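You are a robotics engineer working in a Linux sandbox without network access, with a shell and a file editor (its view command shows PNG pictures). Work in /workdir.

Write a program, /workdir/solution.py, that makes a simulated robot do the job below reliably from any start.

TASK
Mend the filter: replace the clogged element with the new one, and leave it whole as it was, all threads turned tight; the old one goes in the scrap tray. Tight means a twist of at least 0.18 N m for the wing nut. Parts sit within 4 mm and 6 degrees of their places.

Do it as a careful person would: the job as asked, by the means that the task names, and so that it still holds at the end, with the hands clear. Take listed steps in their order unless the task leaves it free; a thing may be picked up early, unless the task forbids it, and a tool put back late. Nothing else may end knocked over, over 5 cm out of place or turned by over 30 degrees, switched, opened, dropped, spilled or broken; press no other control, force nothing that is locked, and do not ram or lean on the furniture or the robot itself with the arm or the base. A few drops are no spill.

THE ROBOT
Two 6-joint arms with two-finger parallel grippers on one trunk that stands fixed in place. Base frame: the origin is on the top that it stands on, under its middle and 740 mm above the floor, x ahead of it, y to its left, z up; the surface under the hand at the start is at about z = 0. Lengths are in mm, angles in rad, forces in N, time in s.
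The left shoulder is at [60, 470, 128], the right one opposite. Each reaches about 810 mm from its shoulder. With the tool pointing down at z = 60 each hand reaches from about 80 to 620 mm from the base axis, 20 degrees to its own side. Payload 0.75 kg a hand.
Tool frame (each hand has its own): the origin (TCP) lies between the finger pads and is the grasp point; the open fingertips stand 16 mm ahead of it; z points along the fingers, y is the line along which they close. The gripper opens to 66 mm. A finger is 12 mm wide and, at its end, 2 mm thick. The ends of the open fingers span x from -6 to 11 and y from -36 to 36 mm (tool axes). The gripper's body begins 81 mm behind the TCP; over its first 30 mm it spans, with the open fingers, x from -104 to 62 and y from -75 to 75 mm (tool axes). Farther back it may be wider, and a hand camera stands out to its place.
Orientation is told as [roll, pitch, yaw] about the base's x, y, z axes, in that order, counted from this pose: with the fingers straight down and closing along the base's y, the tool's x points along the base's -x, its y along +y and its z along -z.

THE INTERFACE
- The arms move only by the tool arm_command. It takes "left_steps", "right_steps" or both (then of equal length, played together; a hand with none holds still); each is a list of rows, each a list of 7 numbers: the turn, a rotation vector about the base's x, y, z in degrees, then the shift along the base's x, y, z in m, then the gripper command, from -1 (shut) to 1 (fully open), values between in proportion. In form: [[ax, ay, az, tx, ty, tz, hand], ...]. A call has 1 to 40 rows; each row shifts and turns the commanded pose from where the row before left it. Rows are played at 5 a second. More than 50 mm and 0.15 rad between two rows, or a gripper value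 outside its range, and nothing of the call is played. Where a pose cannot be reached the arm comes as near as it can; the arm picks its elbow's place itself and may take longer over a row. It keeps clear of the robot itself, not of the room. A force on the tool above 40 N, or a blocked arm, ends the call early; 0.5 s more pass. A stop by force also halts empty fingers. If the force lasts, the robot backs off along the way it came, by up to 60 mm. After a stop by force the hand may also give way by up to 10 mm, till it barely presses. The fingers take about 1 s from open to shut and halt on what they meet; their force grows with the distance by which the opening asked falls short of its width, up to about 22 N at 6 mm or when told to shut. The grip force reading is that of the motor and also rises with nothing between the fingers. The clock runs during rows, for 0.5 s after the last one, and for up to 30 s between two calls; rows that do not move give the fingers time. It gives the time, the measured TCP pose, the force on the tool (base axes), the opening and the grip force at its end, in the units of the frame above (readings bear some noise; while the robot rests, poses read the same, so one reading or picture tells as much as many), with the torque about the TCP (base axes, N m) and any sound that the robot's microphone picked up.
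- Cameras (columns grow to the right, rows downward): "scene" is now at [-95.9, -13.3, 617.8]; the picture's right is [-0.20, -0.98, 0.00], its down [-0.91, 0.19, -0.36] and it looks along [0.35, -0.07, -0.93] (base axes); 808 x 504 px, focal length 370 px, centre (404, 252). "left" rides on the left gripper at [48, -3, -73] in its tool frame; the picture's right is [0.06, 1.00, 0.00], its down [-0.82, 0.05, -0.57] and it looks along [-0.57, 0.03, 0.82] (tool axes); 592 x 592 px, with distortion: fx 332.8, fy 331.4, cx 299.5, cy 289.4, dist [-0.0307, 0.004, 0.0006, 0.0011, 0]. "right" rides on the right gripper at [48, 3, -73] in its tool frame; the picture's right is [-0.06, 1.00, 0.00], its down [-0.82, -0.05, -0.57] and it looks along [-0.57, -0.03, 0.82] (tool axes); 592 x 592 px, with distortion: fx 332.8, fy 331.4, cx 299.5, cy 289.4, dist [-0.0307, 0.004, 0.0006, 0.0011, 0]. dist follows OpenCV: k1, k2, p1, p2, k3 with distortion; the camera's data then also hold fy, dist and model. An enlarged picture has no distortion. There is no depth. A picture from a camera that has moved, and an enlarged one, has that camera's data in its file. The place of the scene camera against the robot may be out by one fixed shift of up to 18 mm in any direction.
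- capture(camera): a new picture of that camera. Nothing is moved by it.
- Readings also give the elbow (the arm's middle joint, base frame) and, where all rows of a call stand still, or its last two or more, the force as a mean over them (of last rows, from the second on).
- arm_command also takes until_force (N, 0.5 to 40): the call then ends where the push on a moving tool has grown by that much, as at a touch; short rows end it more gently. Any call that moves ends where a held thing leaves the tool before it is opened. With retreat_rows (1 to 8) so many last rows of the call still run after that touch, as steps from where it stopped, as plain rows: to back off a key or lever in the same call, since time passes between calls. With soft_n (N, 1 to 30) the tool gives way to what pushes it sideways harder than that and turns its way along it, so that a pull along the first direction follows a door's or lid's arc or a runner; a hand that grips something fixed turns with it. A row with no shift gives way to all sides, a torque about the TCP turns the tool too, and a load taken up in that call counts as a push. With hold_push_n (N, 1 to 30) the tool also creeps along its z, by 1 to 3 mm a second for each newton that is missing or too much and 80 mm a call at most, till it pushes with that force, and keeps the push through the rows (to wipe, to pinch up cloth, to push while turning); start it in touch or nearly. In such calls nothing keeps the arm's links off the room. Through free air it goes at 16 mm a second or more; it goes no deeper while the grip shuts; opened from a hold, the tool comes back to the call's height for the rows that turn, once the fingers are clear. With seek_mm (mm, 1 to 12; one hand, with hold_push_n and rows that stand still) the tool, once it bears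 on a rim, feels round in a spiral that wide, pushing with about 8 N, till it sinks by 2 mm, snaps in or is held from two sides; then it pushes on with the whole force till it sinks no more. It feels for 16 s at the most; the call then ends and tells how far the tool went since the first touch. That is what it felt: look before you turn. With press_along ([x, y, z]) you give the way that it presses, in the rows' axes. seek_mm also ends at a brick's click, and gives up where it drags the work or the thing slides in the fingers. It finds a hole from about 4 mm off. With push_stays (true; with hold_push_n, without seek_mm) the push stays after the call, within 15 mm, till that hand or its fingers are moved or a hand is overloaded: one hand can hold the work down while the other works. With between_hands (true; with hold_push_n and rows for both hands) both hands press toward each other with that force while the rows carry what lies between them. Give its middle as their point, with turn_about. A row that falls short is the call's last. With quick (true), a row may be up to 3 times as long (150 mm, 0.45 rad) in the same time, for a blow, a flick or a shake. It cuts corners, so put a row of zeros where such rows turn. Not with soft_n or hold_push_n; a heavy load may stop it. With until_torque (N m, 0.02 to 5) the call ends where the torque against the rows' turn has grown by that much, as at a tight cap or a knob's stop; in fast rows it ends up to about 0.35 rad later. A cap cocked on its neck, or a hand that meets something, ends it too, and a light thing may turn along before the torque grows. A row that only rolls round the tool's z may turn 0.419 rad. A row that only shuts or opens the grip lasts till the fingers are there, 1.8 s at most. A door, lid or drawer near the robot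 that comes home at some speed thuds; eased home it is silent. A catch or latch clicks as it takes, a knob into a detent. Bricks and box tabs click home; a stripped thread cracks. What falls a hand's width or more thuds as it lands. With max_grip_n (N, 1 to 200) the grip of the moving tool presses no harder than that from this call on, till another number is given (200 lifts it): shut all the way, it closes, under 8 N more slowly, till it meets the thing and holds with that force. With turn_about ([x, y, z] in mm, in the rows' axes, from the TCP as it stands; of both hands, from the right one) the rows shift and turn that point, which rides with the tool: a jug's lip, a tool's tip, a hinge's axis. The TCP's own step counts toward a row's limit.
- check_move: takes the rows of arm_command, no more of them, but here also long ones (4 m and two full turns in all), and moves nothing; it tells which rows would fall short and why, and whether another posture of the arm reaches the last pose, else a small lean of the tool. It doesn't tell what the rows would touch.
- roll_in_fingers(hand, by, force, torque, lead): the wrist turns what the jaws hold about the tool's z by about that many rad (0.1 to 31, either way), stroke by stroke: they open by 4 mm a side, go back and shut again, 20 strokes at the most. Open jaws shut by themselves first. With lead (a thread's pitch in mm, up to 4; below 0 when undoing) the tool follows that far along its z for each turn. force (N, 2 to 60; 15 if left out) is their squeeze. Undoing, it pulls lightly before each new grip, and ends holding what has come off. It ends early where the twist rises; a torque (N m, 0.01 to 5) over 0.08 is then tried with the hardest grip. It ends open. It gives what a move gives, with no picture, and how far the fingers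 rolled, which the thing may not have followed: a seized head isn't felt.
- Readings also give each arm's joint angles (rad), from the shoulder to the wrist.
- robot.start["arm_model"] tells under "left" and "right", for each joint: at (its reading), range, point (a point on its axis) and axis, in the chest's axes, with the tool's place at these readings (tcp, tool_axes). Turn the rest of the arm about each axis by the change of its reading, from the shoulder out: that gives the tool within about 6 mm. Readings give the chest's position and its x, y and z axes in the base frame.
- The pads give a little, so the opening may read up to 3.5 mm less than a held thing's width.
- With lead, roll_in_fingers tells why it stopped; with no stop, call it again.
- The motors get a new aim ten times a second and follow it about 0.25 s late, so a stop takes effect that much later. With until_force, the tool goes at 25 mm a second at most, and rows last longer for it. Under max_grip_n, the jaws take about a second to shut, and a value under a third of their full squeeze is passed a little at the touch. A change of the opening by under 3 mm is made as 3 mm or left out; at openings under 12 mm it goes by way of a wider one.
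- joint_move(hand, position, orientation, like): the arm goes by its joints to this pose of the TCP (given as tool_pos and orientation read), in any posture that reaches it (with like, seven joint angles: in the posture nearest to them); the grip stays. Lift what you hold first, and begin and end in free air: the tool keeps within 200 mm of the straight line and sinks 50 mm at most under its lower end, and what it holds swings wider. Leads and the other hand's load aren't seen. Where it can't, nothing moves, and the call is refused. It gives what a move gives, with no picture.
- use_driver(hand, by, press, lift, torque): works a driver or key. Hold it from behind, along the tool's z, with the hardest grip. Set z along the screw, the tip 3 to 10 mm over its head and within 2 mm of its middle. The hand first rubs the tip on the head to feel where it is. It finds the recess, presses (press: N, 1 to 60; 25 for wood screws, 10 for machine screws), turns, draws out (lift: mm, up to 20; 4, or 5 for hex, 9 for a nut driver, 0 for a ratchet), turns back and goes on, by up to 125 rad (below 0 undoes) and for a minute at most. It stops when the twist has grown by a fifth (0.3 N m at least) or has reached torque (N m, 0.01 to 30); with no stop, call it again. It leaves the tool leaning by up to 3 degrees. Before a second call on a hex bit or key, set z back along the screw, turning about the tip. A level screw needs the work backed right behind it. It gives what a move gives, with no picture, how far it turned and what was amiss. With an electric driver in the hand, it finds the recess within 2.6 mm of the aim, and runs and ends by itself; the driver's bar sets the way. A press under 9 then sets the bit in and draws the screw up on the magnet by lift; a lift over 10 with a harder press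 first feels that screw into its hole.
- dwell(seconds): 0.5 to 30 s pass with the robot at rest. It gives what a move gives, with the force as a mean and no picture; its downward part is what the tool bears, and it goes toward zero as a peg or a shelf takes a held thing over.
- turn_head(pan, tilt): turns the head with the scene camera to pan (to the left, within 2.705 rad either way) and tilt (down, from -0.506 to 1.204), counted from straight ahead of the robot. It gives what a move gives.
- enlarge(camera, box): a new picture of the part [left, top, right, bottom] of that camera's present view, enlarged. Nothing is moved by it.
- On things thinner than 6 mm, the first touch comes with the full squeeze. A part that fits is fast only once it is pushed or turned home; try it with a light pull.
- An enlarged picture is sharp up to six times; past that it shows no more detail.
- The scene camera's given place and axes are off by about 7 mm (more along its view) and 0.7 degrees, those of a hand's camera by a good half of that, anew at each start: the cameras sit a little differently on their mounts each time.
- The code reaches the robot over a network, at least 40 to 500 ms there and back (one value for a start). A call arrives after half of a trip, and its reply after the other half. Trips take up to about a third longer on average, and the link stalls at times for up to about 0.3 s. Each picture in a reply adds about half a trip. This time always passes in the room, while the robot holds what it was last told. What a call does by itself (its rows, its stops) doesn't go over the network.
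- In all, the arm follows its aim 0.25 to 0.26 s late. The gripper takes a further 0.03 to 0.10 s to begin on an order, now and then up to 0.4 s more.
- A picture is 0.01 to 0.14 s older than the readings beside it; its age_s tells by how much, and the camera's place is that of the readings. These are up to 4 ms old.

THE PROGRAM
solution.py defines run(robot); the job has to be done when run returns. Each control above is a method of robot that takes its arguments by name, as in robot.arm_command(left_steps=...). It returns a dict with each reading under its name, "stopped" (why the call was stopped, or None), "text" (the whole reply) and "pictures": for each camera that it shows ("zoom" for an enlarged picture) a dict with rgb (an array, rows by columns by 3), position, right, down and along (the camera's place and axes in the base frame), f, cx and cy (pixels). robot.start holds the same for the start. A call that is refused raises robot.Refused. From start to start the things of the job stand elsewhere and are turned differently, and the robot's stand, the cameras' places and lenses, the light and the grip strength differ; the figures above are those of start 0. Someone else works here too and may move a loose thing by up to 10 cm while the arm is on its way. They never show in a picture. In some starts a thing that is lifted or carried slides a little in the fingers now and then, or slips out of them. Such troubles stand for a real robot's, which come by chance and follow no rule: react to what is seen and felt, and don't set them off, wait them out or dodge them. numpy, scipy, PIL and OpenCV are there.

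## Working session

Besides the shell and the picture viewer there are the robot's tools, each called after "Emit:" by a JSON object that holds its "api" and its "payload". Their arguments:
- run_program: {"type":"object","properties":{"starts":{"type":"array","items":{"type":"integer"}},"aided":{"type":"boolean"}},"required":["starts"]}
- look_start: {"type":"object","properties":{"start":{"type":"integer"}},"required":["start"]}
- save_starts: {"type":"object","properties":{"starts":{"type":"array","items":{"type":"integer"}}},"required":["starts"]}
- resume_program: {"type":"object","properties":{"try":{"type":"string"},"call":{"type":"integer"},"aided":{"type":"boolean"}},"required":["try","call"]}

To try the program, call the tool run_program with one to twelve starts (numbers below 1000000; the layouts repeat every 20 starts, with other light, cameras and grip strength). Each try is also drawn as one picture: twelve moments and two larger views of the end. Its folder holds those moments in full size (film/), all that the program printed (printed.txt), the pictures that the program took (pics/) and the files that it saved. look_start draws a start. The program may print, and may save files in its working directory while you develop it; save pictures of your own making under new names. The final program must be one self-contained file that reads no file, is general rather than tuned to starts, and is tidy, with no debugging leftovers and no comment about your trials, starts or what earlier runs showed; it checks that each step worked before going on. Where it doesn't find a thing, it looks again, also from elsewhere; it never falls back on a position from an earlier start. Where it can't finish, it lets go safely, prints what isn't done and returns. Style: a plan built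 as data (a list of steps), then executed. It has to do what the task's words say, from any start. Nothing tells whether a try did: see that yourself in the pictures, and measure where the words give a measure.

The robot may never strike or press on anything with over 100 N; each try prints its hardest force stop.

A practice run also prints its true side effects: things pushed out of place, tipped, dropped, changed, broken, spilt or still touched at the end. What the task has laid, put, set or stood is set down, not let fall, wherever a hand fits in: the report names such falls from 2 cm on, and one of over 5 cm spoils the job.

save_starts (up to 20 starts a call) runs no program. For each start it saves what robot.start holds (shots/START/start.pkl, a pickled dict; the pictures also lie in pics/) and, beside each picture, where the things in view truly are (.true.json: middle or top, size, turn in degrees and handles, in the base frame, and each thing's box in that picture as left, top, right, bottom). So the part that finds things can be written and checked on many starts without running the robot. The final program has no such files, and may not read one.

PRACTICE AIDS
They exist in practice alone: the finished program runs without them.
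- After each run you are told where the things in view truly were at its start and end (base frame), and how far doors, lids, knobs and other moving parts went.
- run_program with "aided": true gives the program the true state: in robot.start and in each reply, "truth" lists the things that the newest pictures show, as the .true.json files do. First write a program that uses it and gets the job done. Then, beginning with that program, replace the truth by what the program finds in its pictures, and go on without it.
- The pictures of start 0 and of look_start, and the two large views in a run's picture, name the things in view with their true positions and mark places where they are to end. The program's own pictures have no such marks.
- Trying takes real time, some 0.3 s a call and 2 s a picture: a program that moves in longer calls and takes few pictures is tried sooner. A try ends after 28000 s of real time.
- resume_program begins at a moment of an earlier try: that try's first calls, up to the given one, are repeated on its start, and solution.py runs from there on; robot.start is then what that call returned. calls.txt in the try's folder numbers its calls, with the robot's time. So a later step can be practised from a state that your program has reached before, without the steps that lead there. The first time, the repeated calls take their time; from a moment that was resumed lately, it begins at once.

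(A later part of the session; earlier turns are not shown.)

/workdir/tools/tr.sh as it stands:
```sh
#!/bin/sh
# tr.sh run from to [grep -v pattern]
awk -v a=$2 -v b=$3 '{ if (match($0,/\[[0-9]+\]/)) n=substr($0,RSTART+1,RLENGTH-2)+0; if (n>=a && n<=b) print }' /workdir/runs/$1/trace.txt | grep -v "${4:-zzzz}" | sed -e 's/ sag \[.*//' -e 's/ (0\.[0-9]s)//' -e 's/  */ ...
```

```bash
cd /workdir && W=250 sh tools/tr.sh 019_start16 190 240; echo; W=250 sh tools/tr.sh 019_start4 140 165
```

```text
 [190] 283s settle miss [-1.3 2.1 0.9] r at [ 78.9 -117.2 35.9] yaw 75 J6 0.12 o 27.0 F [-0.2 0.9 2.6] M [-0.06, 0.05, 0.03] load [ 78.8 -118. 14.9] [-0.2 0.2] off [-18.3 -16.9 -1.1]
 [191] STOP row 10 (right hand): UF | [] [97.2, -100.6, 21.2] [0.3, -0.4, 0.7] [0.1, -0.06, -0.01]
 [192] STOP row 3 (right hand): UF | [] [97.2, -100.5, 21.2] [0.4, -1.8, 0.2] [0.1, -0.03, 0.03]
 [192] 287s touch_down True r at [ 78.9 -117.4 20.1] yaw 75 J6 0.12 o 27.0 F [ 0.4 -1.8 0.2] M [0.1, -0.03, 0.03] load [ 78.8 -118.1 -0.9] [-0.1 0.1] off [-18.3 -16.9 -1.1]
 [193] 289s opening r at [ 78.9 -117.6 20.2] yaw 75 J6 0.11 o 66.0 F [-0.4 -2.6 -0.4] M [0.07, -0.03, 0.02] load [ 78.7 -118.4 -0.8] [-0.1 0.2] off [-18.3 -16.9 -1.1]
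 [196] 291s sight spring share 0.96 moved [-0. -0.5 0.1] at [ 78.7 -118.6 0.1] tilt [0. 0.1] yaw 19 TRUE[196] [98.0, -103.0] z[0.0, 16.0] yaw-75.0 tilt0
put the clogged element in the scrap tray
=== STEP 5 at call 196, t=291.4
 [197] 296s cross miss [ 1. -0.7 1. ] r at [ 192.8 -450.1 349.8] yaw 45 J6 -0.60 o 66.0 F [-2.3 0.1 -4.8] M [-0.02, -0.06, -0.08] off [-18.3 -16.9 -1.2]
 [199] 296s search_table share 0.76 moved [ 4.6 -1.7 -5.5] at [337.3 200.7 -5.5] tilt [ 0.4 -0. ] yaw -1 
 route clogged element [331.1 -65.7 40. ] tilt 0 yaw -1 [337.3 200.7 4. ] ('left', 28, -60)
 [200] 306s cross miss [ 0.6 -0.9 -3. ] l at [331.8 -66.6 225. ] yaw -60 J6 0.02 o 66.0 F [-5.1 9.7 -4.2] M [-0.04, -0.07, 0.07] off [-18.3 -16.9 -1.1]
 [201] 306s pin share 0.55 moved [ 4.6 -21.1 4.8] at [338.1 -85.6 4.9] tilt [-1.9 -0.9] yaw 2 
 [201] 306s sight clogged element share 0.32 moved [ 0.1 4.2 -2.7] at [332.2 -61.2 37.3] tilt [-1.8 -0.6] yaw 31 TRUE[201] [350.0, -50.0] z[40.0, 106.0] yaw-90.0 tilt0
 the clogged element is not where it was
 [202] 312s cross miss [-4.6 2.1 1.1] l at [188.8 441. 344.8] yaw -45 J6 -0.47 o 66.0 F [-0.6 -0.5 -3.1] M [0.02, -0.09, 0.08] off [-16.7 6.6 -6.3]
 [204] 312s search_table share 0.76 moved [ 4.5 -1.7 -5.4] at [337.2 200.7 -5.4] tilt [ 0.4 -0. ] yaw -1 
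 [206] 312s search_stud clogged element share 0.69 moved [ 0.6 0.3 -0.5] at [331.5 -65.7 -0.5] tilt [0.2 0.2] yaw -1 TRUE[206] [350.0, -50.0] z[40.0, 106.0] yaw-90.0 tilt0
 [206] 312s search_stud clogged element share 0.46 moved [-1.6 0.7 1. ] at [329.3 -64.5 41. ] tilt [ 0.4 -0.8] yaw -20 TRUE[206] [350.0, -50.0] z[40.0, 106.0] yaw-90.0 tilt0
 [210] 315s search_stud clogged element share 0.69 moved [-0.1 1.5 -2.6] at [330.7 -64.7 -2.6] tilt [0.3 0.4] yaw -1 TRUE[210] [350.0, -50.0] z[40.0, 106.0] yaw-90.0 tilt0
 [210] 315s search_stud clogged element share 0.46 moved [-1.1 0. 0.7] at [329.8 -65.5 40.7] tilt [ 0.4 -0.3] yaw -16 TRUE[210] [350.0, -50.0] z[40.0, 106.0] yaw-90.0 tilt0
 [212] 315s search_table clogged element share 0.20 moved [-1. 1.9 2.9] at [633.1 474.2 2.9] tilt [ 0.3 -0.4] yaw -4 TRUE[212] [350.0, -50.0] z[40.0, 106.0] yaw-90.0 tilt0
 [212] 315s search_table clogged element share 0.29 moved [-10. 4.7 -5.1] at [640. 447.8 22.9] tilt 91 yaw 118 TRUE[212] [350.0, -50.0] z[40.0, 106.0] yaw-90.0 tilt0
 [213] 315s search_table clogged element share 0.11 moved [-8. 36.6 -4.4] at [269.5 -19.7 -4.4] tilt [ 0. -0.2] yaw -3 TRUE[213] [350.0, -50.0] z[40.0, 106.0] yaw-90.0 tilt0
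 [213] 315s search_table clogged element share 0.42 moved [11.2 28.3 6.4] at [289.1 4.9 33.8] tilt 90 yaw -91 TRUE[213] [350.0, -50.0] z[40.0, 106.0] yaw-90.0 tilt0
 [214] 315s search_table clogged element share 0.03 moved [17.8 -8.9 12.6] at [371. 139. 12.6] tilt [-0. -0.] yaw -0 TRUE[214] [350.0, -50.0] z[40.0, 106.0] yaw-90.0 tilt0
 [214] 315s search_table clogged element share 0.09 moved [22. 9.1 11.5] at [376. 124. 39.] tilt 90 yaw 92 TRUE[214] [350.0, -50.0] z[40.0, 106.0] yaw-90.0 tilt0
 [215] 315s search_table clogged element share 0.07 moved [-1.7 -4. -3.7] at [293.7 262.3 -3.7] tilt [0.1 0.1] yaw -1 TRUE[215] [350.0, -50.0] z[40.0, 106.0] yaw-90.0 tilt0
 [215] 315s search_table clogged element share 0.05 moved [ -5.9 -10.4 -9.3] at [322.3 251.7 18.3] tilt 90 yaw 173 TRUE[215] [350.0, -50.0] z[40.0, 106.0] yaw-90.0 tilt0
 [218] 321s search_stud clogged element share 0.70 moved [ 2.8 -0.7 2.1] at [334.1 -66.8 2.1] tilt [-0.2 0.3] yaw -1 TRUE[218] [350.0, -50.0] z[40.0, 106.0] yaw-90.0 tilt0
 [218] 321s search_stud clogged element share 0.46 moved [-1. 0.6 0.6] at [329.9 -64.7 40.6] tilt [ 0.4 -0.8] yaw 14 TRUE[218] [350.0, -50.0] z[40.0, 106.0] yaw-90.0 tilt0
 [220] 321s search_table clogged element share 0.05 moved [-17.9 15.1 -6.8] at [302.3 268. -6.8] tilt [-0.1 0. ] yaw -0 TRUE[220] [350.0, -50.0] z[40.0, 106.0] yaw-90.0 tilt0
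 [220] 321s search_table clogged element share 0.06 moved [-22.6 3.1 -13.1] at [264.7 258.8 14.4] tilt 90 yaw -5 TRUE[220] [350.0, -50.0] z[40.0, 106.0] yaw-90.0 tilt0
 [221] 327s cross miss [-1.5 1.8 -0.7] r at [ 292.5 -119.4 289.3] yaw 56 J6 -0.06 o 66.0 F [-5. -6.5 -5.2] M [0.04, -0.04, 0.07] off [-18.3 -16.9 -1.2]
 [223] 327s search_stud clogged element share 0.89 moved [ 0.3 -1.8 2.1] at [331.5 -67.4 2.1] tilt [-0. -0.1] yaw -1 TRUE[223] [350.0, -50.0] z[40.0, 106.0] yaw-90.0 tilt0
 [223] 327s search_stud clogged element share 0.49 moved [-1.3 -1.7 3.3] at [329.6 -67.6 43.3] tilt [0.4 0.4] yaw -12 TRUE[223] [350.0, -50.0] z[40.0, 106.0] yaw-90.0 tilt0
 [225] 327s search_table clogged element share 0.05 moved [ 7.8 -32.3 -29.2] at [399.1 176.5 -29.2] tilt [0. 0.] yaw -3 TRUE[225] [350.0, -50.0] z[40.0, 106.0] yaw-90.0 tilt0
 [225] 327s search_table clogged element share 0.03 moved [ 11.8 -24.5 -28.9] at [387.8 213.5 -1.3] tilt 90 yaw -62 TRUE[225] [350.0, -50.0] z[40.0, 106.0] yaw-90.0 tilt0
 [226] 327s search_table clogged element share 0.05 moved [16.7 4.5 5.3] at [ 377.6 -115.2 5.3] tilt [-0.2 -0.7] yaw -0 TRUE[226] [350.0, -50.0] z[40.0, 106.0] yaw-90.0 tilt0
 [226] 327s search_table clogged element share 0.26 moved [-10.4 12.9 -2.3] at [ 349.9 -140.2 25.6] tilt 91 yaw 89 TRUE[226] [350.0, -50.0] z[40.0, 106.0] yaw-90.0 tilt0
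 [227] 334s cross miss [-1.1 -0.5 1.5] r at [ 292.9 -121.7 291.5] yaw 131 J6 -1.36 o 66.0 F [5. 8.1 4.7] M [-0.05, -0.01, -0.08] off [-18.3 -16.9 -1.2]
 [229] 334s search_stud clogged element share 0.91 moved [ 0.1 -1.4 2.6] at [331. -67.1 2.6] tilt [0.2 0. ] yaw -1 TRUE[229] [350.0, -50.0] z[40.0, 106.0] yaw-90.0 tilt0
 [229] 334s search_stud clogged element share 0.54 moved [ 0.1 -2.9 3.1] at [331.5 -69.7 43.1] tilt [-0.5 2. ] yaw 1 TRUE[229] [350.0, -50.0] z[40.0, 106.0] yaw-90.0 tilt0
 [231] 334s search_table clogged element share 0.07 moved [15.3 35.5 7.6] at [313.3 -79.7 7.6] tilt [-0. -0.] yaw 0 TRUE[231] [350.0, -50.0] z[40.0, 106.0] yaw-90.0 tilt0
 [231] 334s search_table clogged element share 0.27 moved [28.8 1.2 -4.1] at [ 359.8 -114.4 23.3] tilt 90 yaw 179 TRUE[231] [350.0, -50.0] z[40.0, 106.0] yaw-90.0 tilt0
 [232] 334s search_table clogged element share 0.05 moved [-29.6 -6.1 -3.8] at [ 334. -116.6 -3.8] tilt [ 0. -0.1] yaw 2 TRUE[232] [350.0, -50.0] z[40.0, 106.0] yaw-90.0 tilt0
 [232] 334s search_table clogged element share 0.37 moved [-18.9 -3.6 -5. ] at [ 377.7 -114.6 22.6] tilt 90 yaw 179 TRUE[232] [350.0, -50.0] z[40.0, 106.0] yaw-90.0 tilt0
 [233] 334s search_table clogged element share 0.04 moved [-3.1 16. 12. ] at [385.5 145.1 12. ] tilt [ 0. -0.] yaw -2 TRUE[233] [350.0, -50.0] z[40.0, 106.0] yaw-90.0 tilt0
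 [233] 334s search_table clogged element share 0.11 moved [-24.6 8.9 4.7] at [397. 137.6 32.1] tilt 90 yaw 179 TRUE[233] [350.0, -50.0] z[40.0, 106.0] yaw-90.0 tilt0
 [234] 342s cross miss [0.3 1.7 0. ] r at [ 294.3 -119.5 290. ] yaw -155 J6 -2.66 o 66.0 F [-0.6 -0.3 1.1] M [-0.04, 0.01, -0.07] off [-18.3 -16.9 -1.2]
 [236] 342s search_stud clogged element share 0.96 moved [-0.5 -1.7 2.8] at [330.2 -67.6 2.8] tilt [0.4 0.2] yaw -1 TRUE[236] [350.0, -50.0] z[40.0, 106.0] yaw-90.0 tilt0
 [236] 342s search_stud clogged element share 0.63 moved [-0.1 -0.1 -2.1] at [331.4 -65.9 37.9] tilt [-0.5 0.3] yaw 2 TRUE[236] [350.0, -50.0] z[40.0, 106.0] yaw-90.0 tilt0
 [238] 342s search_table clogged element share 0.70 moved [16.2 6.3 -1.6] at [ 313.7 -106.2 -1.6] tilt [0. 0.] yaw 2 TRUE[238] [350.0, -50.0] z[40.0, 106.0] yaw-90.0 tilt0
 [238] 342s search_table clogged element share 0.97 moved [30.3 0.9 -2.2] at [ 360.8 -112.2 25.3] tilt 90 yaw 179 TRUE[238] [350.0, -50.0] z[40.0, 106.0] yaw-90.0 tilt0
 route clogged element [ 360.8 -112.2 34.1] tilt 90 yaw 179 None None
 route clogged element [ 360.8 -112.2 34.1] tilt 90 yaw 179 None None
 the clogged element is out of reach
 [239] 350s cross miss [-6.7 -1.3 4.4] r at [ 185.1 -450.7 353.2] yaw 45 J6 -0.58 o 66.0 F [2.2 1.2 2.8] M [0.04, -0.01, 0.09] off [-18.3 -16.9 -1.2]

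 [140] 249s pin share 0.83 moved [0.4 4. 2.9] at [242.8 -4.2 2.9] tilt [0.1 1.5] yaw -1 
 [140] 249s sight cover share 0.70 moved [-0.3 -3.6 -1. ] at [242.3 -8.7 75.1] tilt [-0.3 -2.1] yaw -1 TRUE[140] [250.0, 0.0] z[76.0, 144.0] yaw-90.0 tilt0
 [141] 252s settle miss [ 0. -0.3 -0.8] l at [242.5 -6.7 168.3] yaw -75 J6 -0.15 o 66.0 F [ 3.7 -11. 2.7] M [0.05, 0.02, 0.03] off [-0.7 -8.7 -8.1]
 [142] 252s pin share 0.90 moved [-0.3 -4.1 -1.9] at [242.3 -8.9 -1.9] tilt [-0.1 -1.4] yaw 1 
 [142] 252s sight cover share 0.61 moved [-0. -0.7 1.2] at [242.5 -6.9 76.3] tilt [-0.1 -0.3] yaw -3 TRUE[142] [250.0, 0.0] z[76.0, 144.0] yaw-90.0 tilt0
 [146] 259s settle miss [-0.9 0.1 -1.2] l at [241.5 -6.3 145.2] yaw -75 J6 -0.14 o 66.0 F [ 0.3 -0.9 2.5] M [0.08, 0.05, -0.05] off [-0.1 -2.2 -6.3]
 [147] 259s pin share 0.91 moved [-0.2 -0.5 -0.2] at [242.2 -6.7 -0.2] tilt [-0. -0.1] yaw 0 
 [147] 259s sight cover share 0.57 moved [ 0. -0.6 -0. ] at [242.6 -6.9 76.3] tilt [-0.2 -0.2] yaw 2 TRUE[147] [250.0, 0.0] z[76.0, 144.0] yaw-90.0 tilt0
 [147] 259s settle miss [-0.7 0.7 -1. ] l at [241.7 -5.7 145.3] yaw -75 J6 -0.14 o 66.0 F [ 0.3 -0.9 2.5] M [0.08, 0.05, -0.05] off [ 0.1 -1.6 -6.2]
 [148] 262s opening l at [241.3 -4.5 141.3] yaw -75 J6 -0.14 o 32.7 F [ 0.9 -1. 3.6] M [0.09, -0.04, -0.01] off [ 0.1 -1.6 -6.2]
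 [150] 266s see_load cover share 0.68 moved [-1.3 -0.2 0.8] at [-3.9 0. 65.7] tilt [ 0.2 -0.3] yaw -77 TRUE[150] [249.0, -2.0] z[167.0, 235.0] yaw-88.0 tilt0
 [150] 266s see_load cover share 0.69 moved [-1.4 -0.2 0.8] at [-3.9 0. 65.8] tilt [ 0.1 -0.3] yaw -77 TRUE[150] [249.0, -2.0] z[167.0, 235.0] yaw-88.0 tilt0
 landing {'onward': True} (array([ 40., 200., 0.]), 0, -90)
 [151] STOP row 20 (left hand): the held thing left the tool; the commanded pose is now the measured one | ['heard: thud'] [39.4, 205.3, 153.4] [-0.2, -0.9, 3.3] [0.05, -0.01, 0.07]
 the cover has slipped out of the fingers
 [152] 274s opening l at [ 39.6 203.9 147.1] yaw -90 J6 0.02 o 66.0 F [-0.7 1.8 -0.7] M [0.01, 0.03, 0.01] off [ 0.1 -1.6 -6.2]
 [155] 282s cross miss [-1.7 0.3 1.6] l at [208.5 431.2 345.4] yaw -45 J6 -0.59 o 66.0 F [-3.1 -0.1 -4. ] M [-0.02, -0.01, 0.09] off [ 0.1 -1.6 -6.2]
 [157] 282s search_stud cover share 0.75 moved [ 0.1 -0.2 -0.4] at [242.6 -6.4 -0.4] tilt [-0.1 -0.1] yaw 0 TRUE[151] [-7.0, 334.0] z[-2.0, 72.0] yaw154.0 tilt177
 [157] 282s search_stud cover share 0.01 moved [-2.1 -0.7 -0.7] at [240.4 -7. 75.3] tilt [-0. -0.1] yaw 1 TRUE[151] [-7.0, 334.0] z[-2.0, 72.0] yaw154.0 tilt177
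 [159] 282s search_table cover share 0.37 moved [-1.1 -6.3 14.3] at [-10.2 323.9 14.3] tilt [-1.3 0.7] yaw -15 TRUE[151] [-7.0, 334.0] z[-2.0, 72.0] yaw154.0 tilt177
 [159] 282s search_table cover share 0.29 moved [-10.6 10.6 8.2] at [-13.6 295.9 47.3] tilt 90 yaw 84 TRUE[151] [-7.0, 334.0] z[-2.0, 72.0] yaw154.0 tilt177
 [160] 282s search_table cover share 0.05 moved [-9.1 13.4 0.4] at [-111.9 -11.2 0.4] tilt [-0. -0.] yaw -2 TRUE[151] [-7.0, 334.0] z[-2.0, 72.0] yaw154.0 tilt177
 [160] 282s search_table cover share 0.24 moved [15.1 -6.3 -0.6] at [-72.9 14.5 39. ] tilt 91 yaw -94 TRUE[151] [-7.0, 334.0] z[-2.0, 72.0] yaw154.0 tilt177
 [163] 288s search_stud cover share 0.74 moved [-3.6 -3.3 -0.7] at [239. -9.6 -0.7] tilt [-0.1 -0. ] yaw -0 TRUE[151] [-7.0, 334.0] z[-2.0, 72.0] yaw154.0 tilt177
 [163] 288s search_stud cover share 0.02 moved [-1.6 -0. -0.3] at [240.9 -6.5 75.7] tilt [-0.1 0.1] yaw 0 TRUE[151] [-7.0, 334.0] z[-2.0, 72.0] yaw154.0 tilt177
 [165] 288s search_table cover share 0.04 moved [-16.2 7.7 3. ] at [-129.2 33.5 3. ] tilt [0. 0.2] yaw 0 TRUE[151] [-7.0, 334.0] z[-2.0, 72.0] yaw154.0 tilt177
 [165] 288s search_table cover share 0.20 moved [-26.2 -21.4 2.4] at [-108.7 46.1 41.5] tilt 90 yaw -114 TRUE[151] [-7.0, 334.0] z[-2.0, 72.0] yaw154.0 tilt177
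```

```bash
cd /workdir && wc -l src/*.py && cat src/10_geom.py src/20_shapes.py
```

```text
   82 src/10_geom.py
  102 src/20_shapes.py
  294 src/30_vision.py
  213 src/40_arm.py
  161 src/50_hand.py
  311 src/60_bench.py
  433 src/70_job.py
   43 src/90_main.py
 1639 total
import copy
from collections import namedtuple
from dataclasses import dataclass, replace
from functools import cached_property

import cv2
import numpy as np
from scipy.spatial import ConvexHull
from scipy.spatial.transform import Rotation

UP = np.array([0.0, 0.0, 1.0])
LEVEL = np.array([1.0, 1.0, 0.0])
FINGERS_DOWN = np.diag([-1.0, 1.0, -1.0])


# ---------------------------------------------------------------- geometry

def rot(vector):
    return Rotation.from_rotvec(vector).as_matrix()


def rotvec(matrix):
    return Rotation.from_matrix(matrix).as_rotvec()


def unit(vector):
    return np.asarray(vector, float) / np.linalg.norm(vector)


def apart(a, b):
    """The distance between places as seen from above."""
    return np.linalg.norm(np.subtract(a, b)[..., :2], axis=-1)


def wrap(angle, period=2 * np.pi):
    return (angle + period / 2) % period - period / 2


def swing(a, b):
    """The smallest turn that lays direction a on direction b."""
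    axis = np.cross(a, b)
    size = np.linalg.norm(axis)
    return rot(axis / size * np.arctan2(size, np.dot(a, b))) if size > 1e-9 else np.eye(3)


class Pose:
    """A rigid frame: axes R (as columns) and origin p."""

    def __init__(self, R=np.eye(3), p=(0, 0, 0)):
        self.R, self.p = np.array(R, float), np.array(p, float)

    def __matmul__(self, other):
        return Pose(self.R @ other.R, self.R @ other.p + self.p)

    def __call__(self, points):
        return np.asarray(points, float) @ self.R.T + self.p

    @property
    def inv(self):
        return Pose(self.R.T, -self.R.T @ self.p)

    @property
    def z(self):
        return self.R[:, 2]

    @property
    def tilt(self):
        return np.degrees(np.arccos(np.clip(self.R[2, 2], -1, 1)))

    @property
    def yaw(self):
        return np.arctan2(-self.R[0, 1], self.R[1, 1])

    def shifted(self, shift):
        return Pose(self.R, self.p + shift)

    def turned(self, turn, about):
        return Pose(turn @ self.R, turn @ (self.p - about) + about)


def standing(place, yaw=0.0):
    return Pose(rot(UP * yaw), place)


# ---------------------------------------------------------------- shapes (mm; each stands on its own origin)

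@dataclass(eq=False)
class Solid:
    """The convex hull of some points, in one colour.

    weight tells how far its outline is trusted; a round face with facing 1 or -1 shows only from above or below.
    """
    points: np.ndarray
    colour: str = ""
    weight: float = 1.0
    facing: int = 0

    @cached_property
    def planes(self):
        return np.unique(ConvexHull(self.points, qhull_options="QJ").equations.round(3), axis=0)

    def distance(self, points):
        """How far points are outside of it, at the least."""
        return (points @ self.planes[:, :3].T + self.planes[:, 3]).max(axis=1)


def lathe(*profile, sides=48, at=(0, 0)):
    angles = np.arange(sides) * 2 * np.pi / sides
    return np.array([[at[0] + r * np.cos(a), at[1] + r * np.sin(a), z] for r, z in profile for a in angles])


def block(xs, ys, zs):
    return np.array([[x, y, z] for x in xs for y in ys for z in zs], float)


def base_shape():
    solids = [Solid(block((-54.4, 54.4), (-74, 74), (0, PLATE_TOP)), "dark")]
    solids += [Solid(lathe((5.3, 10.5), sides=6, at=(x, y)), "light", 2) for x in (-43.4, 43.4) for y in (-63, 63)]
    for side in (-1, 1):
        port = Pose([[1, 0, 0], [0, 0, side], [0, -side, 0]], (0, 0, 53.7))
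        solids += [Solid(port(lathe((4.8, 63), (4.8, 81.8), sides=24)), "yellow", 2),
                   Solid(port(lathe((8.5, 56), (8.5, 63), sides=6)), "yellow", 0),
                   Solid(block((-13.2, 13.2), (38 * side, 54.3 * side), (6, 65.9)), "light", 0.3)]
    return solids + [Solid(lathe((40.5, 30), (40.5, 75)), "light", 0), Solid(lathe((38, 77)), "dark"),
                     Solid(lathe((BOWL_RADIUS, 77), (BOWL_RADIUS, BOWL_RIM)), "light")]


def stud_shape(foot):
    return [Solid(lathe((5, foot), (4.5, STUD_TOP), sides=16), "stud", 0)]


def bores(radius, height):
    return [Solid(lathe((radius, z), sides=24), "bore", facing=facing) for z, facing in ((0, -1), (height, 1))]


def nut_shape():
    wing = ((6, 2), (6, 12), (13.5, 23.5), (20, 23.5), (21.8, 20.4), (19.1, 8.5))
    wings = [Solid(np.array([[x, side * y, z] for x in (-2, 2) for y, z in wing]), "brass") for side in (-1, 1)]
    return wings + [Solid(lathe((9, 0), (9, 12.2)), "brass")] + bores(4.1, 12.2)


def cover_shape():
    return [Solid(lathe((39, 0), (39, 45.8), (17, 52)), "paint"), Solid(lathe((16.5, 52), (16.5, 67)), "paint"),
            Solid(lathe((5.6, 68), sides=24), "black", 2, facing=1)]


def spring_shape():
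    lower, upper = lathe((14, 0), (14, 1.2)), lathe((14, 14.8), (14, 16))
    return [Solid(lower, "steel"), Solid(upper, "steel"), Solid(lathe((12.5, 2), (12.5, 14)), "coil", 0),
            Solid(lower, "steel", facing=-1), Solid(upper, "steel", facing=1)] + bores(6.2, 16)


def element_shape(wall, cap):
    return [Solid(lathe((27.5, 0), (27.5, 66)), wall), Solid(lathe((27.5, 0), (27.5, 1)), cap, facing=-1),
            Solid(lathe((27.5, 65), (27.5, 66)), cap, facing=1)] + bores(6.8, 66)


def finger_shape(opening):
    """The two fingers, in the tool's frame."""
    return [Solid(np.vstack([block((-2.5, 7.5), side * (opening / 2 + np.array([0, 2])), [16]),
                             block((-25.5, 15), side * (opening / 2 + np.array([8.4, 23])), [-25])]), "black")
            for side in (-1, 1)]


def placed(solids, pose, weight=1.0):
    return [replace(solid, points=pose(solid.points), weight=solid.weight * weight) for solid in solids]


def all_points(solids):
    return np.vstack([solid.points for solid in solids])


STUD_TOP, BOWL_RIM, BOWL_RADIUS, PLATE_TOP, TRAY_FLOOR = 158.0, 82.5, 32.5, 6.6, 4.0
BASE = base_shape()
TRAY = [Solid(np.vstack([block((-66, 66), (-71, 71), [0]), block((-70, 70), (-75, 75), [30])]), "red")]
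TRAY_WALLS = [block(xs, ys, (0, 30)) for side in (-1, 1)
              for xs, ys in (((63 * side, 70 * side), (-75, 75)), ((-70, 70), (68 * side, 75 * side)))]
FILTER_ENVELOPES = [BASE[0].points, block((-14, 14), (-82, 82), (0, 66)), lathe((41, 0), (41, 77), sides=12),
                    lathe((7, 0), (7, STUD_TOP), sides=8)]
LEAFLET = [Solid(np.vstack([block((-96, -94), (-210, 210), [0]), block((54, 56), (-210, 210), [259])]), "paper")]
LEAFLET_FRAME = np.vstack([LEAFLET[0].points, block([96], (-210, 210), [0])])
MAST = np.vstack([lathe((30, 0), sides=8), lathe((30, 570), sides=8, at=(-120, 0))])
MAST_FOOT = [Solid(lathe((62, 0), (62, 15), sides=16), "light")]
ARM_FOOT = lathe((80, 0), (60, 190), sides=12)
```

```bash
cd /workdir && cat src/30_vision.py
```

```text
# ---------------------------------------------------------------- pictures

TABLE_GREEN = np.array([80.0, 117.0, 91.0])
PLAIN_COLOURS = ("cream", "steel", "brown")
GOOD_SHARE, SURE_SHARE = 0.55, 0.72


def ramp(value, low, high):
    return np.clip((value - low) / (high - low), 0, 1)


def shade(rgb, colour):
    """How much white-balanced pixels look like a colour, from 0 to 1."""
    r, g, b = np.moveaxis(rgb + 5.0, -1, 0)
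    top = np.maximum(np.maximum(r, g), b)
    if colour == "green":
        return ramp(g / r, 1.12, 1.32) * ramp(g / b, 1.0, 1.14) * ramp(g, 18, 34)
    if colour == "blue":
        return ramp(b / r, 1.2, 1.55) * ramp(b / g, 0.95, 1.15) * ramp(b, 20, 40)
    if colour in ("yellow", "cream"):
        return ramp(g / b, 1.4, 1.8) * ramp(r / g, 0.85, 1.0) * ramp(r / g, 2.1, 1.7) * ramp(r, 25, 50)
    if colour == "brass":
        return ramp(g / b, 1.2, 1.55) * ramp(r / g, 0.76, 0.9) * ramp(r / g, 2.1, 1.7) * ramp(r, 8, 16)
    if colour == "bore":
        return ramp(top, 110, 55)
    if colour == "brown":
        return ramp(r / g, 1.02, 1.12) * ramp(r / g, 1.8, 1.5) * ramp(g / b, 2.1, 1.7) * ramp(r, 14, 26) * ramp(r, 150, 110)
    if colour == "red":
        return ramp(r / g, 1.7, 2.3) * ramp(g / b, 1.7, 1.3) * ramp(r, 30, 60)
    if colour == "light":
        return ramp(np.minimum(np.minimum(r, g), b) / top, 0.7, 0.84) * ramp(top, 65, 115)
    if colour == "paper":
        return ramp(np.minimum(np.minimum(r, g), b) / top, 0.68, 0.8) * ramp(top, 128, 162)
    if colour == "steel":
        return ramp(np.minimum(np.minimum(r, g), b) / top, 0.72, 0.85) * ramp(top, 45, 75)
    if colour == "dark":
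        return ramp(top, 120, 85) * (1 - shade(rgb, "green")) * (1 - shade(rgb, "blue")) * (1 - shade(rgb, "yellow"))
    if colour == "black":
        return ramp(top, 55, 32)
    if colour == "paint":
        return np.maximum(ramp(b / r, 1.1, 1.45) * ramp(b / g, 0.95, 1.12) * ramp(b, 14, 28), 0.3 * shade(rgb, "light"))
    raise ValueError(colour)


def white_balance(rgb, last_gains):
    """Gains that give the table its usual green; the last ones if too little of it shows."""
    pixels = cv2.blur(rgb, (5, 5))[::4, ::4].reshape(-1, 3).astype(float)
    r, g, b = pixels.T
    table = pixels[(g > 1.18 * r) & (g > 1.03 * b) & (g > 45)]
    if len(table) < 0.04 * len(pixels):
        return np.array(last_gains)
    lit = table[table[:, 1] >= np.percentile(table[:, 1], 30)]
    return TABLE_GREEN / np.median(lit, axis=0)


class View:
    """A picture with its camera."""

    def __init__(self, picture, gains=(1.0, 1.0, 1.0)):
        rgb = np.asarray(picture["rgb"])
        self.f = picture["f"]
        self.centre = np.array([picture["cx"], picture["cy"]]) - 0.5
        if picture.get("dist") is not None:
            lens = np.array([[self.f, 0, self.centre[0]], [0, picture["fy"], self.centre[1]], [0, 0, 1]])
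            ideal = lens.copy()
            ideal[1, 1] = self.f
            rgb = cv2.undistort(rgb, lens, np.array(picture["dist"], float), None, ideal)
        self.gains = white_balance(rgb, gains)
        self.rgb = (cv2.GaussianBlur(rgb.astype(np.float32), (0, 0), 0.7) * self.gains).astype(np.float32)
        self.size = np.array(rgb.shape[1::-1])
        axes = np.array([picture["right"], picture["down"], picture["along"]]).T
        self.camera = Pose(Rotation.from_matrix(axes).as_matrix(), picture["position"])

    def taken_from(self, camera):
        view = copy.copy(self)
        view.camera = camera
        return view

    def project(self, points):
        local = self.camera.inv(points)
        return self.centre + self.f * local[..., :2] / np.maximum(local[..., 2:], 5.0)

    def rays(self, pixels):
        flat = (np.asarray(pixels, float) - self.centre) / self.f
        return np.concatenate([flat, np.ones_like(flat[..., :1])], axis=-1) @ self.camera.R.T

    def at_height(self, pixels, z):
        rays = self.rays(pixels)
        return self.camera.p + rays * (z - self.camera.p[2]) / rays[..., 2:]

    def shows(self, pixels, margin=0):
        return np.all((pixels >= margin) & (pixels <= self.size - 1 - margin), axis=-1)

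    def sample(self, pixels):
        pixels = pixels.astype(np.float32)
        return cv2.remap(self.rgb, pixels[..., 0], pixels[..., 1], cv2.INTER_LINEAR, borderMode=cv2.BORDER_REPLICATE)


# ---------------------------------------------------------------- fitting shapes to pictures

def paint(view, bodies):
    """Draws bodies, given as (solids, pose), far to near. Returns the picture of solid numbers and the outlines."""
    drawn = []
    for number, (solids, pose) in enumerate(bodies):
        for solid in solids:
            world = pose(solid.points)
            a, b, c = world[:3]
            if view.camera.inv(world)[:, 2].min() < 8 or solid.facing * np.cross(b - a, c - b) @ (view.camera.p - a) < 0:
                continue
            pixels = view.project(world)
            hull = cv2.convexHull(pixels.astype(np.float32), returnPoints=False)[:, 0]
            drawn.append((number, solid, hull, pixels[hull]))
    labels = np.full(view.size[::-1], -1, np.int32)
    for label, (_, _, _, outline) in enumerate(drawn):
        cv2.fillConvexPoly(labels, np.round(np.clip(outline, -8000, 8000) * 8).astype(np.int32), label, shift=3)
    return labels, drawn


def outline_points(view, bodies, own, spacing=3.0):
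    """Points on the visible colour borders of body number own: places on it, outward normals, colours."""
    labels, drawn = paint(view, bodies)
    colours = np.array([solid.colour for _, solid, _, _ in drawn] + [""])
    found = []
    for label, (number, solid, hull, outline) in enumerate(drawn):
        if number != own or not solid.weight:
            continue
        sides = np.roll(outline, -1, axis=0) - outline
        lengths = np.linalg.norm(sides, axis=1) + 1e-9
        ends = np.cumsum(lengths)
        marks = np.arange(spacing / 2, ends[-1], max(spacing, ends[-1] / 250))
        side = np.searchsorted(ends, marks)
        share = (1 - (ends[side] - marks) / lengths[side])[:, None]
        places = solid.points[hull[side]] * (1 - share) + solid.points[np.roll(hull, -1)[side]] * share
        normals = sides[side, ::-1] * [1, -1] / lengths[side, None]
        pixels = view.project(bodies[own][1](places))
        keep = view.shows(pixels, 6)
        places, normals, pixels = places[keep], normals[keep], pixels[keep]
        inner, outer = (labels[tuple(np.round(pixels + k * normals).astype(int).T[::-1])] for k in (-1.5, 3.5))
        keep = (inner == label) & (outer < label) & (colours[outer] != solid.colour)
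        if keep.any():
            found.append((solid, places[keep], normals[keep]))
    return found


def find_borders(view, pixels, normals, colour, reach):
    """Along each normal, the offset in pixels at which the colour ends, and how clearly it does."""
    steps = np.arange(-reach - 4, reach + 5)
    profile = view.sample(pixels[:, None] + steps[:, None] * normals[:, None])
    member = shade(profile, colour)
    middle = np.arange(4, len(steps) - 4)
    drop = sum(member[:, middle - k] - member[:, middle + k] for k in (1, 2, 3)) / 3
    change = np.linalg.norm(profile[:, middle - 1] - profile[:, middle + 1], axis=2)
    if reach <= 6 and colour in PLAIN_COLOURS:
        contrast = change / (np.linalg.norm(profile[:, middle - 1], axis=2) + 30)
        drop = np.maximum(drop, 0.6 * member[:, middle - 2] * ramp(contrast, 0.03, 0.2))
    change /= change.max(axis=1, keepdims=True) + 1e-6
    best = np.argmax(drop * (0.7 + 0.3 * change) - 0.25 * (steps[middle] / reach) ** 2, axis=1)
    rows = np.arange(len(pixels))
    window = profile[rows[:, None], best[:, None] + np.arange(1, 8)]
    contrast = window[:, 0] - window[:, -1]
    inside = np.einsum("nkc,nc->nk", window - window[:, -1:], contrast) / (np.sum(contrast ** 2, 1)[:, None] + 1e-6)
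    return steps[middle][best] + np.clip(inside.sum(axis=1) - 3.5, -2, 2), drop[rows, best]


def fit(view, bodies, own, slack, pivot=(0, 0, 0), reaches=(18, 13, 9, 6, 4, 3, 3)):
    """Moves body number own onto its borders in the picture.

    slack: how far it may be off, as (shift x, y, z in mm, turn x, y, z in degrees) about the pivot on it.
    Returns its pose and the share of its outline that the picture bears out.
    """
    bodies = list(bodies)
    solids, first = bodies[own]
    pose, share = first, 0.0
    stiffness = 1 / (np.array(slack, float) * np.repeat([1, np.pi / 180], 3)) ** 2
    for reach in reaches:
        bodies[own] = (solids, pose)
        groups = outline_points(view, bodies, own)
        if sum(len(places) for _, places, _ in groups) < 12:
            return pose, 0.0
        columns = []
        for solid, places, normals in groups:
            pixels = view.project(pose(places))
            offset, clear = find_borders(view, pixels, normals, solid.colour, reach)
            columns.append((places, normals, pixels + offset[:, None] * normals,
                            ramp(clear, 0.2, 0.5), np.full(len(places), solid.weight)))
        places, normals, targets, clear, weight = map(np.concatenate, zip(*columns))
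        for _ in range(4):
            world, centre = pose(places), pose(pivot)
            local = view.camera.inv(world)
            miss = np.sum((targets - view.project(world)) * normals, axis=1)
            pull = np.column_stack([normals, -np.sum(normals * local[:, :2], axis=1) / local[:, 2]])
            pull = (pull * view.f / local[:, 2:]) @ view.camera.R.T
            jacobian = np.hstack([pull, np.cross(world - centre, pull)])
            trust = 0.3 * weight * clear / (1 + (miss / (reach / 4)) ** 2) / max(1.0, reach / 4) ** 2
            moved = np.r_[centre - first(pivot), rotvec(pose.R @ first.R.T)]
            step = np.linalg.solve((jacobian.T * trust) @ jacobian + np.diag(stiffness),
                                   (jacobian.T * trust) @ miss - stiffness * moved)
            pose = pose.turned(rot(step[3:]), centre).shifted(step[:3])
        share = np.sum(weight * clear * (np.abs(miss) < 1.5)) / np.sum(weight)
    return pose, share


def sweep(view, bodies, own, radius):
    """Slides a body's outline over the picture. Returns the best shift in pixels and its score from 0 to 1."""
    groups = outline_points(view, bodies, own, spacing=6.0)
    if not groups:
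        return np.zeros(2), 0.0
    scale, span = 2, int(radius / 2) + 1
    small = cv2.GaussianBlur(cv2.resize(view.rgb, None, fx=1 / scale, fy=1 / scale, interpolation=cv2.INTER_AREA), (0, 0), 0.6)
    border, maps = span + 3, {}
    score, total = np.zeros((2 * span + 1, 2 * span + 1), np.float32), 0.0
    for solid, places, normals in groups:
        if solid.colour not in maps:
            maps[solid.colour] = np.pad(cv2.GaussianBlur(shade(small, solid.colour), (0, 0), 1.0), border)
        pixels = view.project(bodies[own][1](places)) / scale
        for sign in (1, -1):
            for u, v in np.round(pixels - sign * 2 * normals).astype(int) + border:
                score += sign * solid.weight * maps[solid.colour][v - span:v + span + 1, u - span:u + span + 1]
        total += solid.weight * len(places)
    v, u = np.unravel_index(np.argmax(score), score.shape)
    return scale * np.array([u - span, v - span], float), score[v, u] / total


def best_of(finds, enough=np.inf):
    """Of (pose, share) pairs, the first with share enough, else the best."""
    best = (None, 0.0)
    for found in finds:
        if found[1] >= best[1]:
            best = found
        if best[1] > enough:
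            break
    return best


def locate(view, bodies, own, starts, doubt, slack, pivot):
    """Looks for body number own within doubt mm of each start pose. Returns the best pose and its share."""
    bodies, found = list(bodies), []
    solids = bodies[own][0]
    for start in starts:
        bodies[own] = (solids, start)
        radius = doubt * view.f / max(view.camera.inv(start(pivot))[2], 40)
        shift, score = sweep(view, bodies, own, min(radius, 200))
        centre = view.project(start(pivot))
        turned = start.turned(swing(view.rays(centre), view.rays(centre + shift)), view.camera.p)
        found.append((score, Pose(start.R, turned(pivot) - start.R @ pivot)))
    fits = []
    for _, pose in sorted(found, key=lambda entry: -entry[0])[:3]:
        bodies[own] = (solids, pose)
        fits.append(fit(view, bodies, own, slack, pivot))
    return best_of(fits)


def covered(view, bodies, margin):
    """Where the picture shows one of the bodies, or is within a margin of pixels of it."""
    return cv2.dilate((paint(view, bodies)[0] >= 0).astype(np.uint8), np.ones((2 * margin + 1,) * 2)) > 0


def patches(view, colour, left_out):
    """The middle and the area of each patch of a colour."""
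    mask = ((shade(view.rgb, colour) > 0.5) & ~left_out).astype(np.uint8)
    mask = cv2.morphologyEx(mask, cv2.MORPH_CLOSE, np.ones((3, 3)))
    outlines = cv2.findContours(mask, cv2.RETR_EXTERNAL, cv2.CHAIN_APPROX_SIMPLE)[0]
    moments = [cv2.moments(cv2.convexHull(outline)) for outline in outlines]
    return [(np.array([m["m10"], m["m01"]]) / m["m00"], m["m00"]) for m in moments if m["m00"] > 20]


def picture_area(view, points):
    return cv2.contourArea(cv2.convexHull(view.project(points).astype(np.float32)))


def likely_places(view, shape, colour, known):
    """Places on the table where a patch of the colour that is no known body has about the size of the shape."""
    points, found = all_points(shape), []
    green = cv2.erode((shade(view.rgb, "green") > 0.5).astype(np.uint8), np.ones((7, 7)))
    if not green.any():
        return []
    table, middle = cv2.convexHull(cv2.findNonZero(green)), (points.min(axis=0) + points.max(axis=0)) / 2
    for pixel, area in patches(view, colour, covered(view, known, 3)):
        place = view.at_height(pixel, middle[2]) - middle
        if view.rays(pixel)[2] < -0.2 and cv2.pointPolygonTest(table, view.project(place).tolist(), False) > 0:
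            ratio = area / picture_area(view, points + place)
            if 0.15 < ratio < 2.2:
                found.append((abs(np.log(ratio / 0.85)), place))
    return [place for _, place in sorted(found, key=lambda entry: entry[0])]


def box_around(view, points, margin, least):
    """A box of the picture's own proportions that holds the points and a margin in pixels."""
    pixels = np.clip(view.project(points), 0, view.size)
    low, high = pixels.min(axis=0) - margin, pixels.max(axis=0) + margin
    size = view.size * np.clip(((high - low) / view.size).max(), least, 0.98)
    corner = np.clip((low + high - size) / 2, 0, view.size - size)
    return [int(x) for x in np.r_[corner, corner + size]]
```

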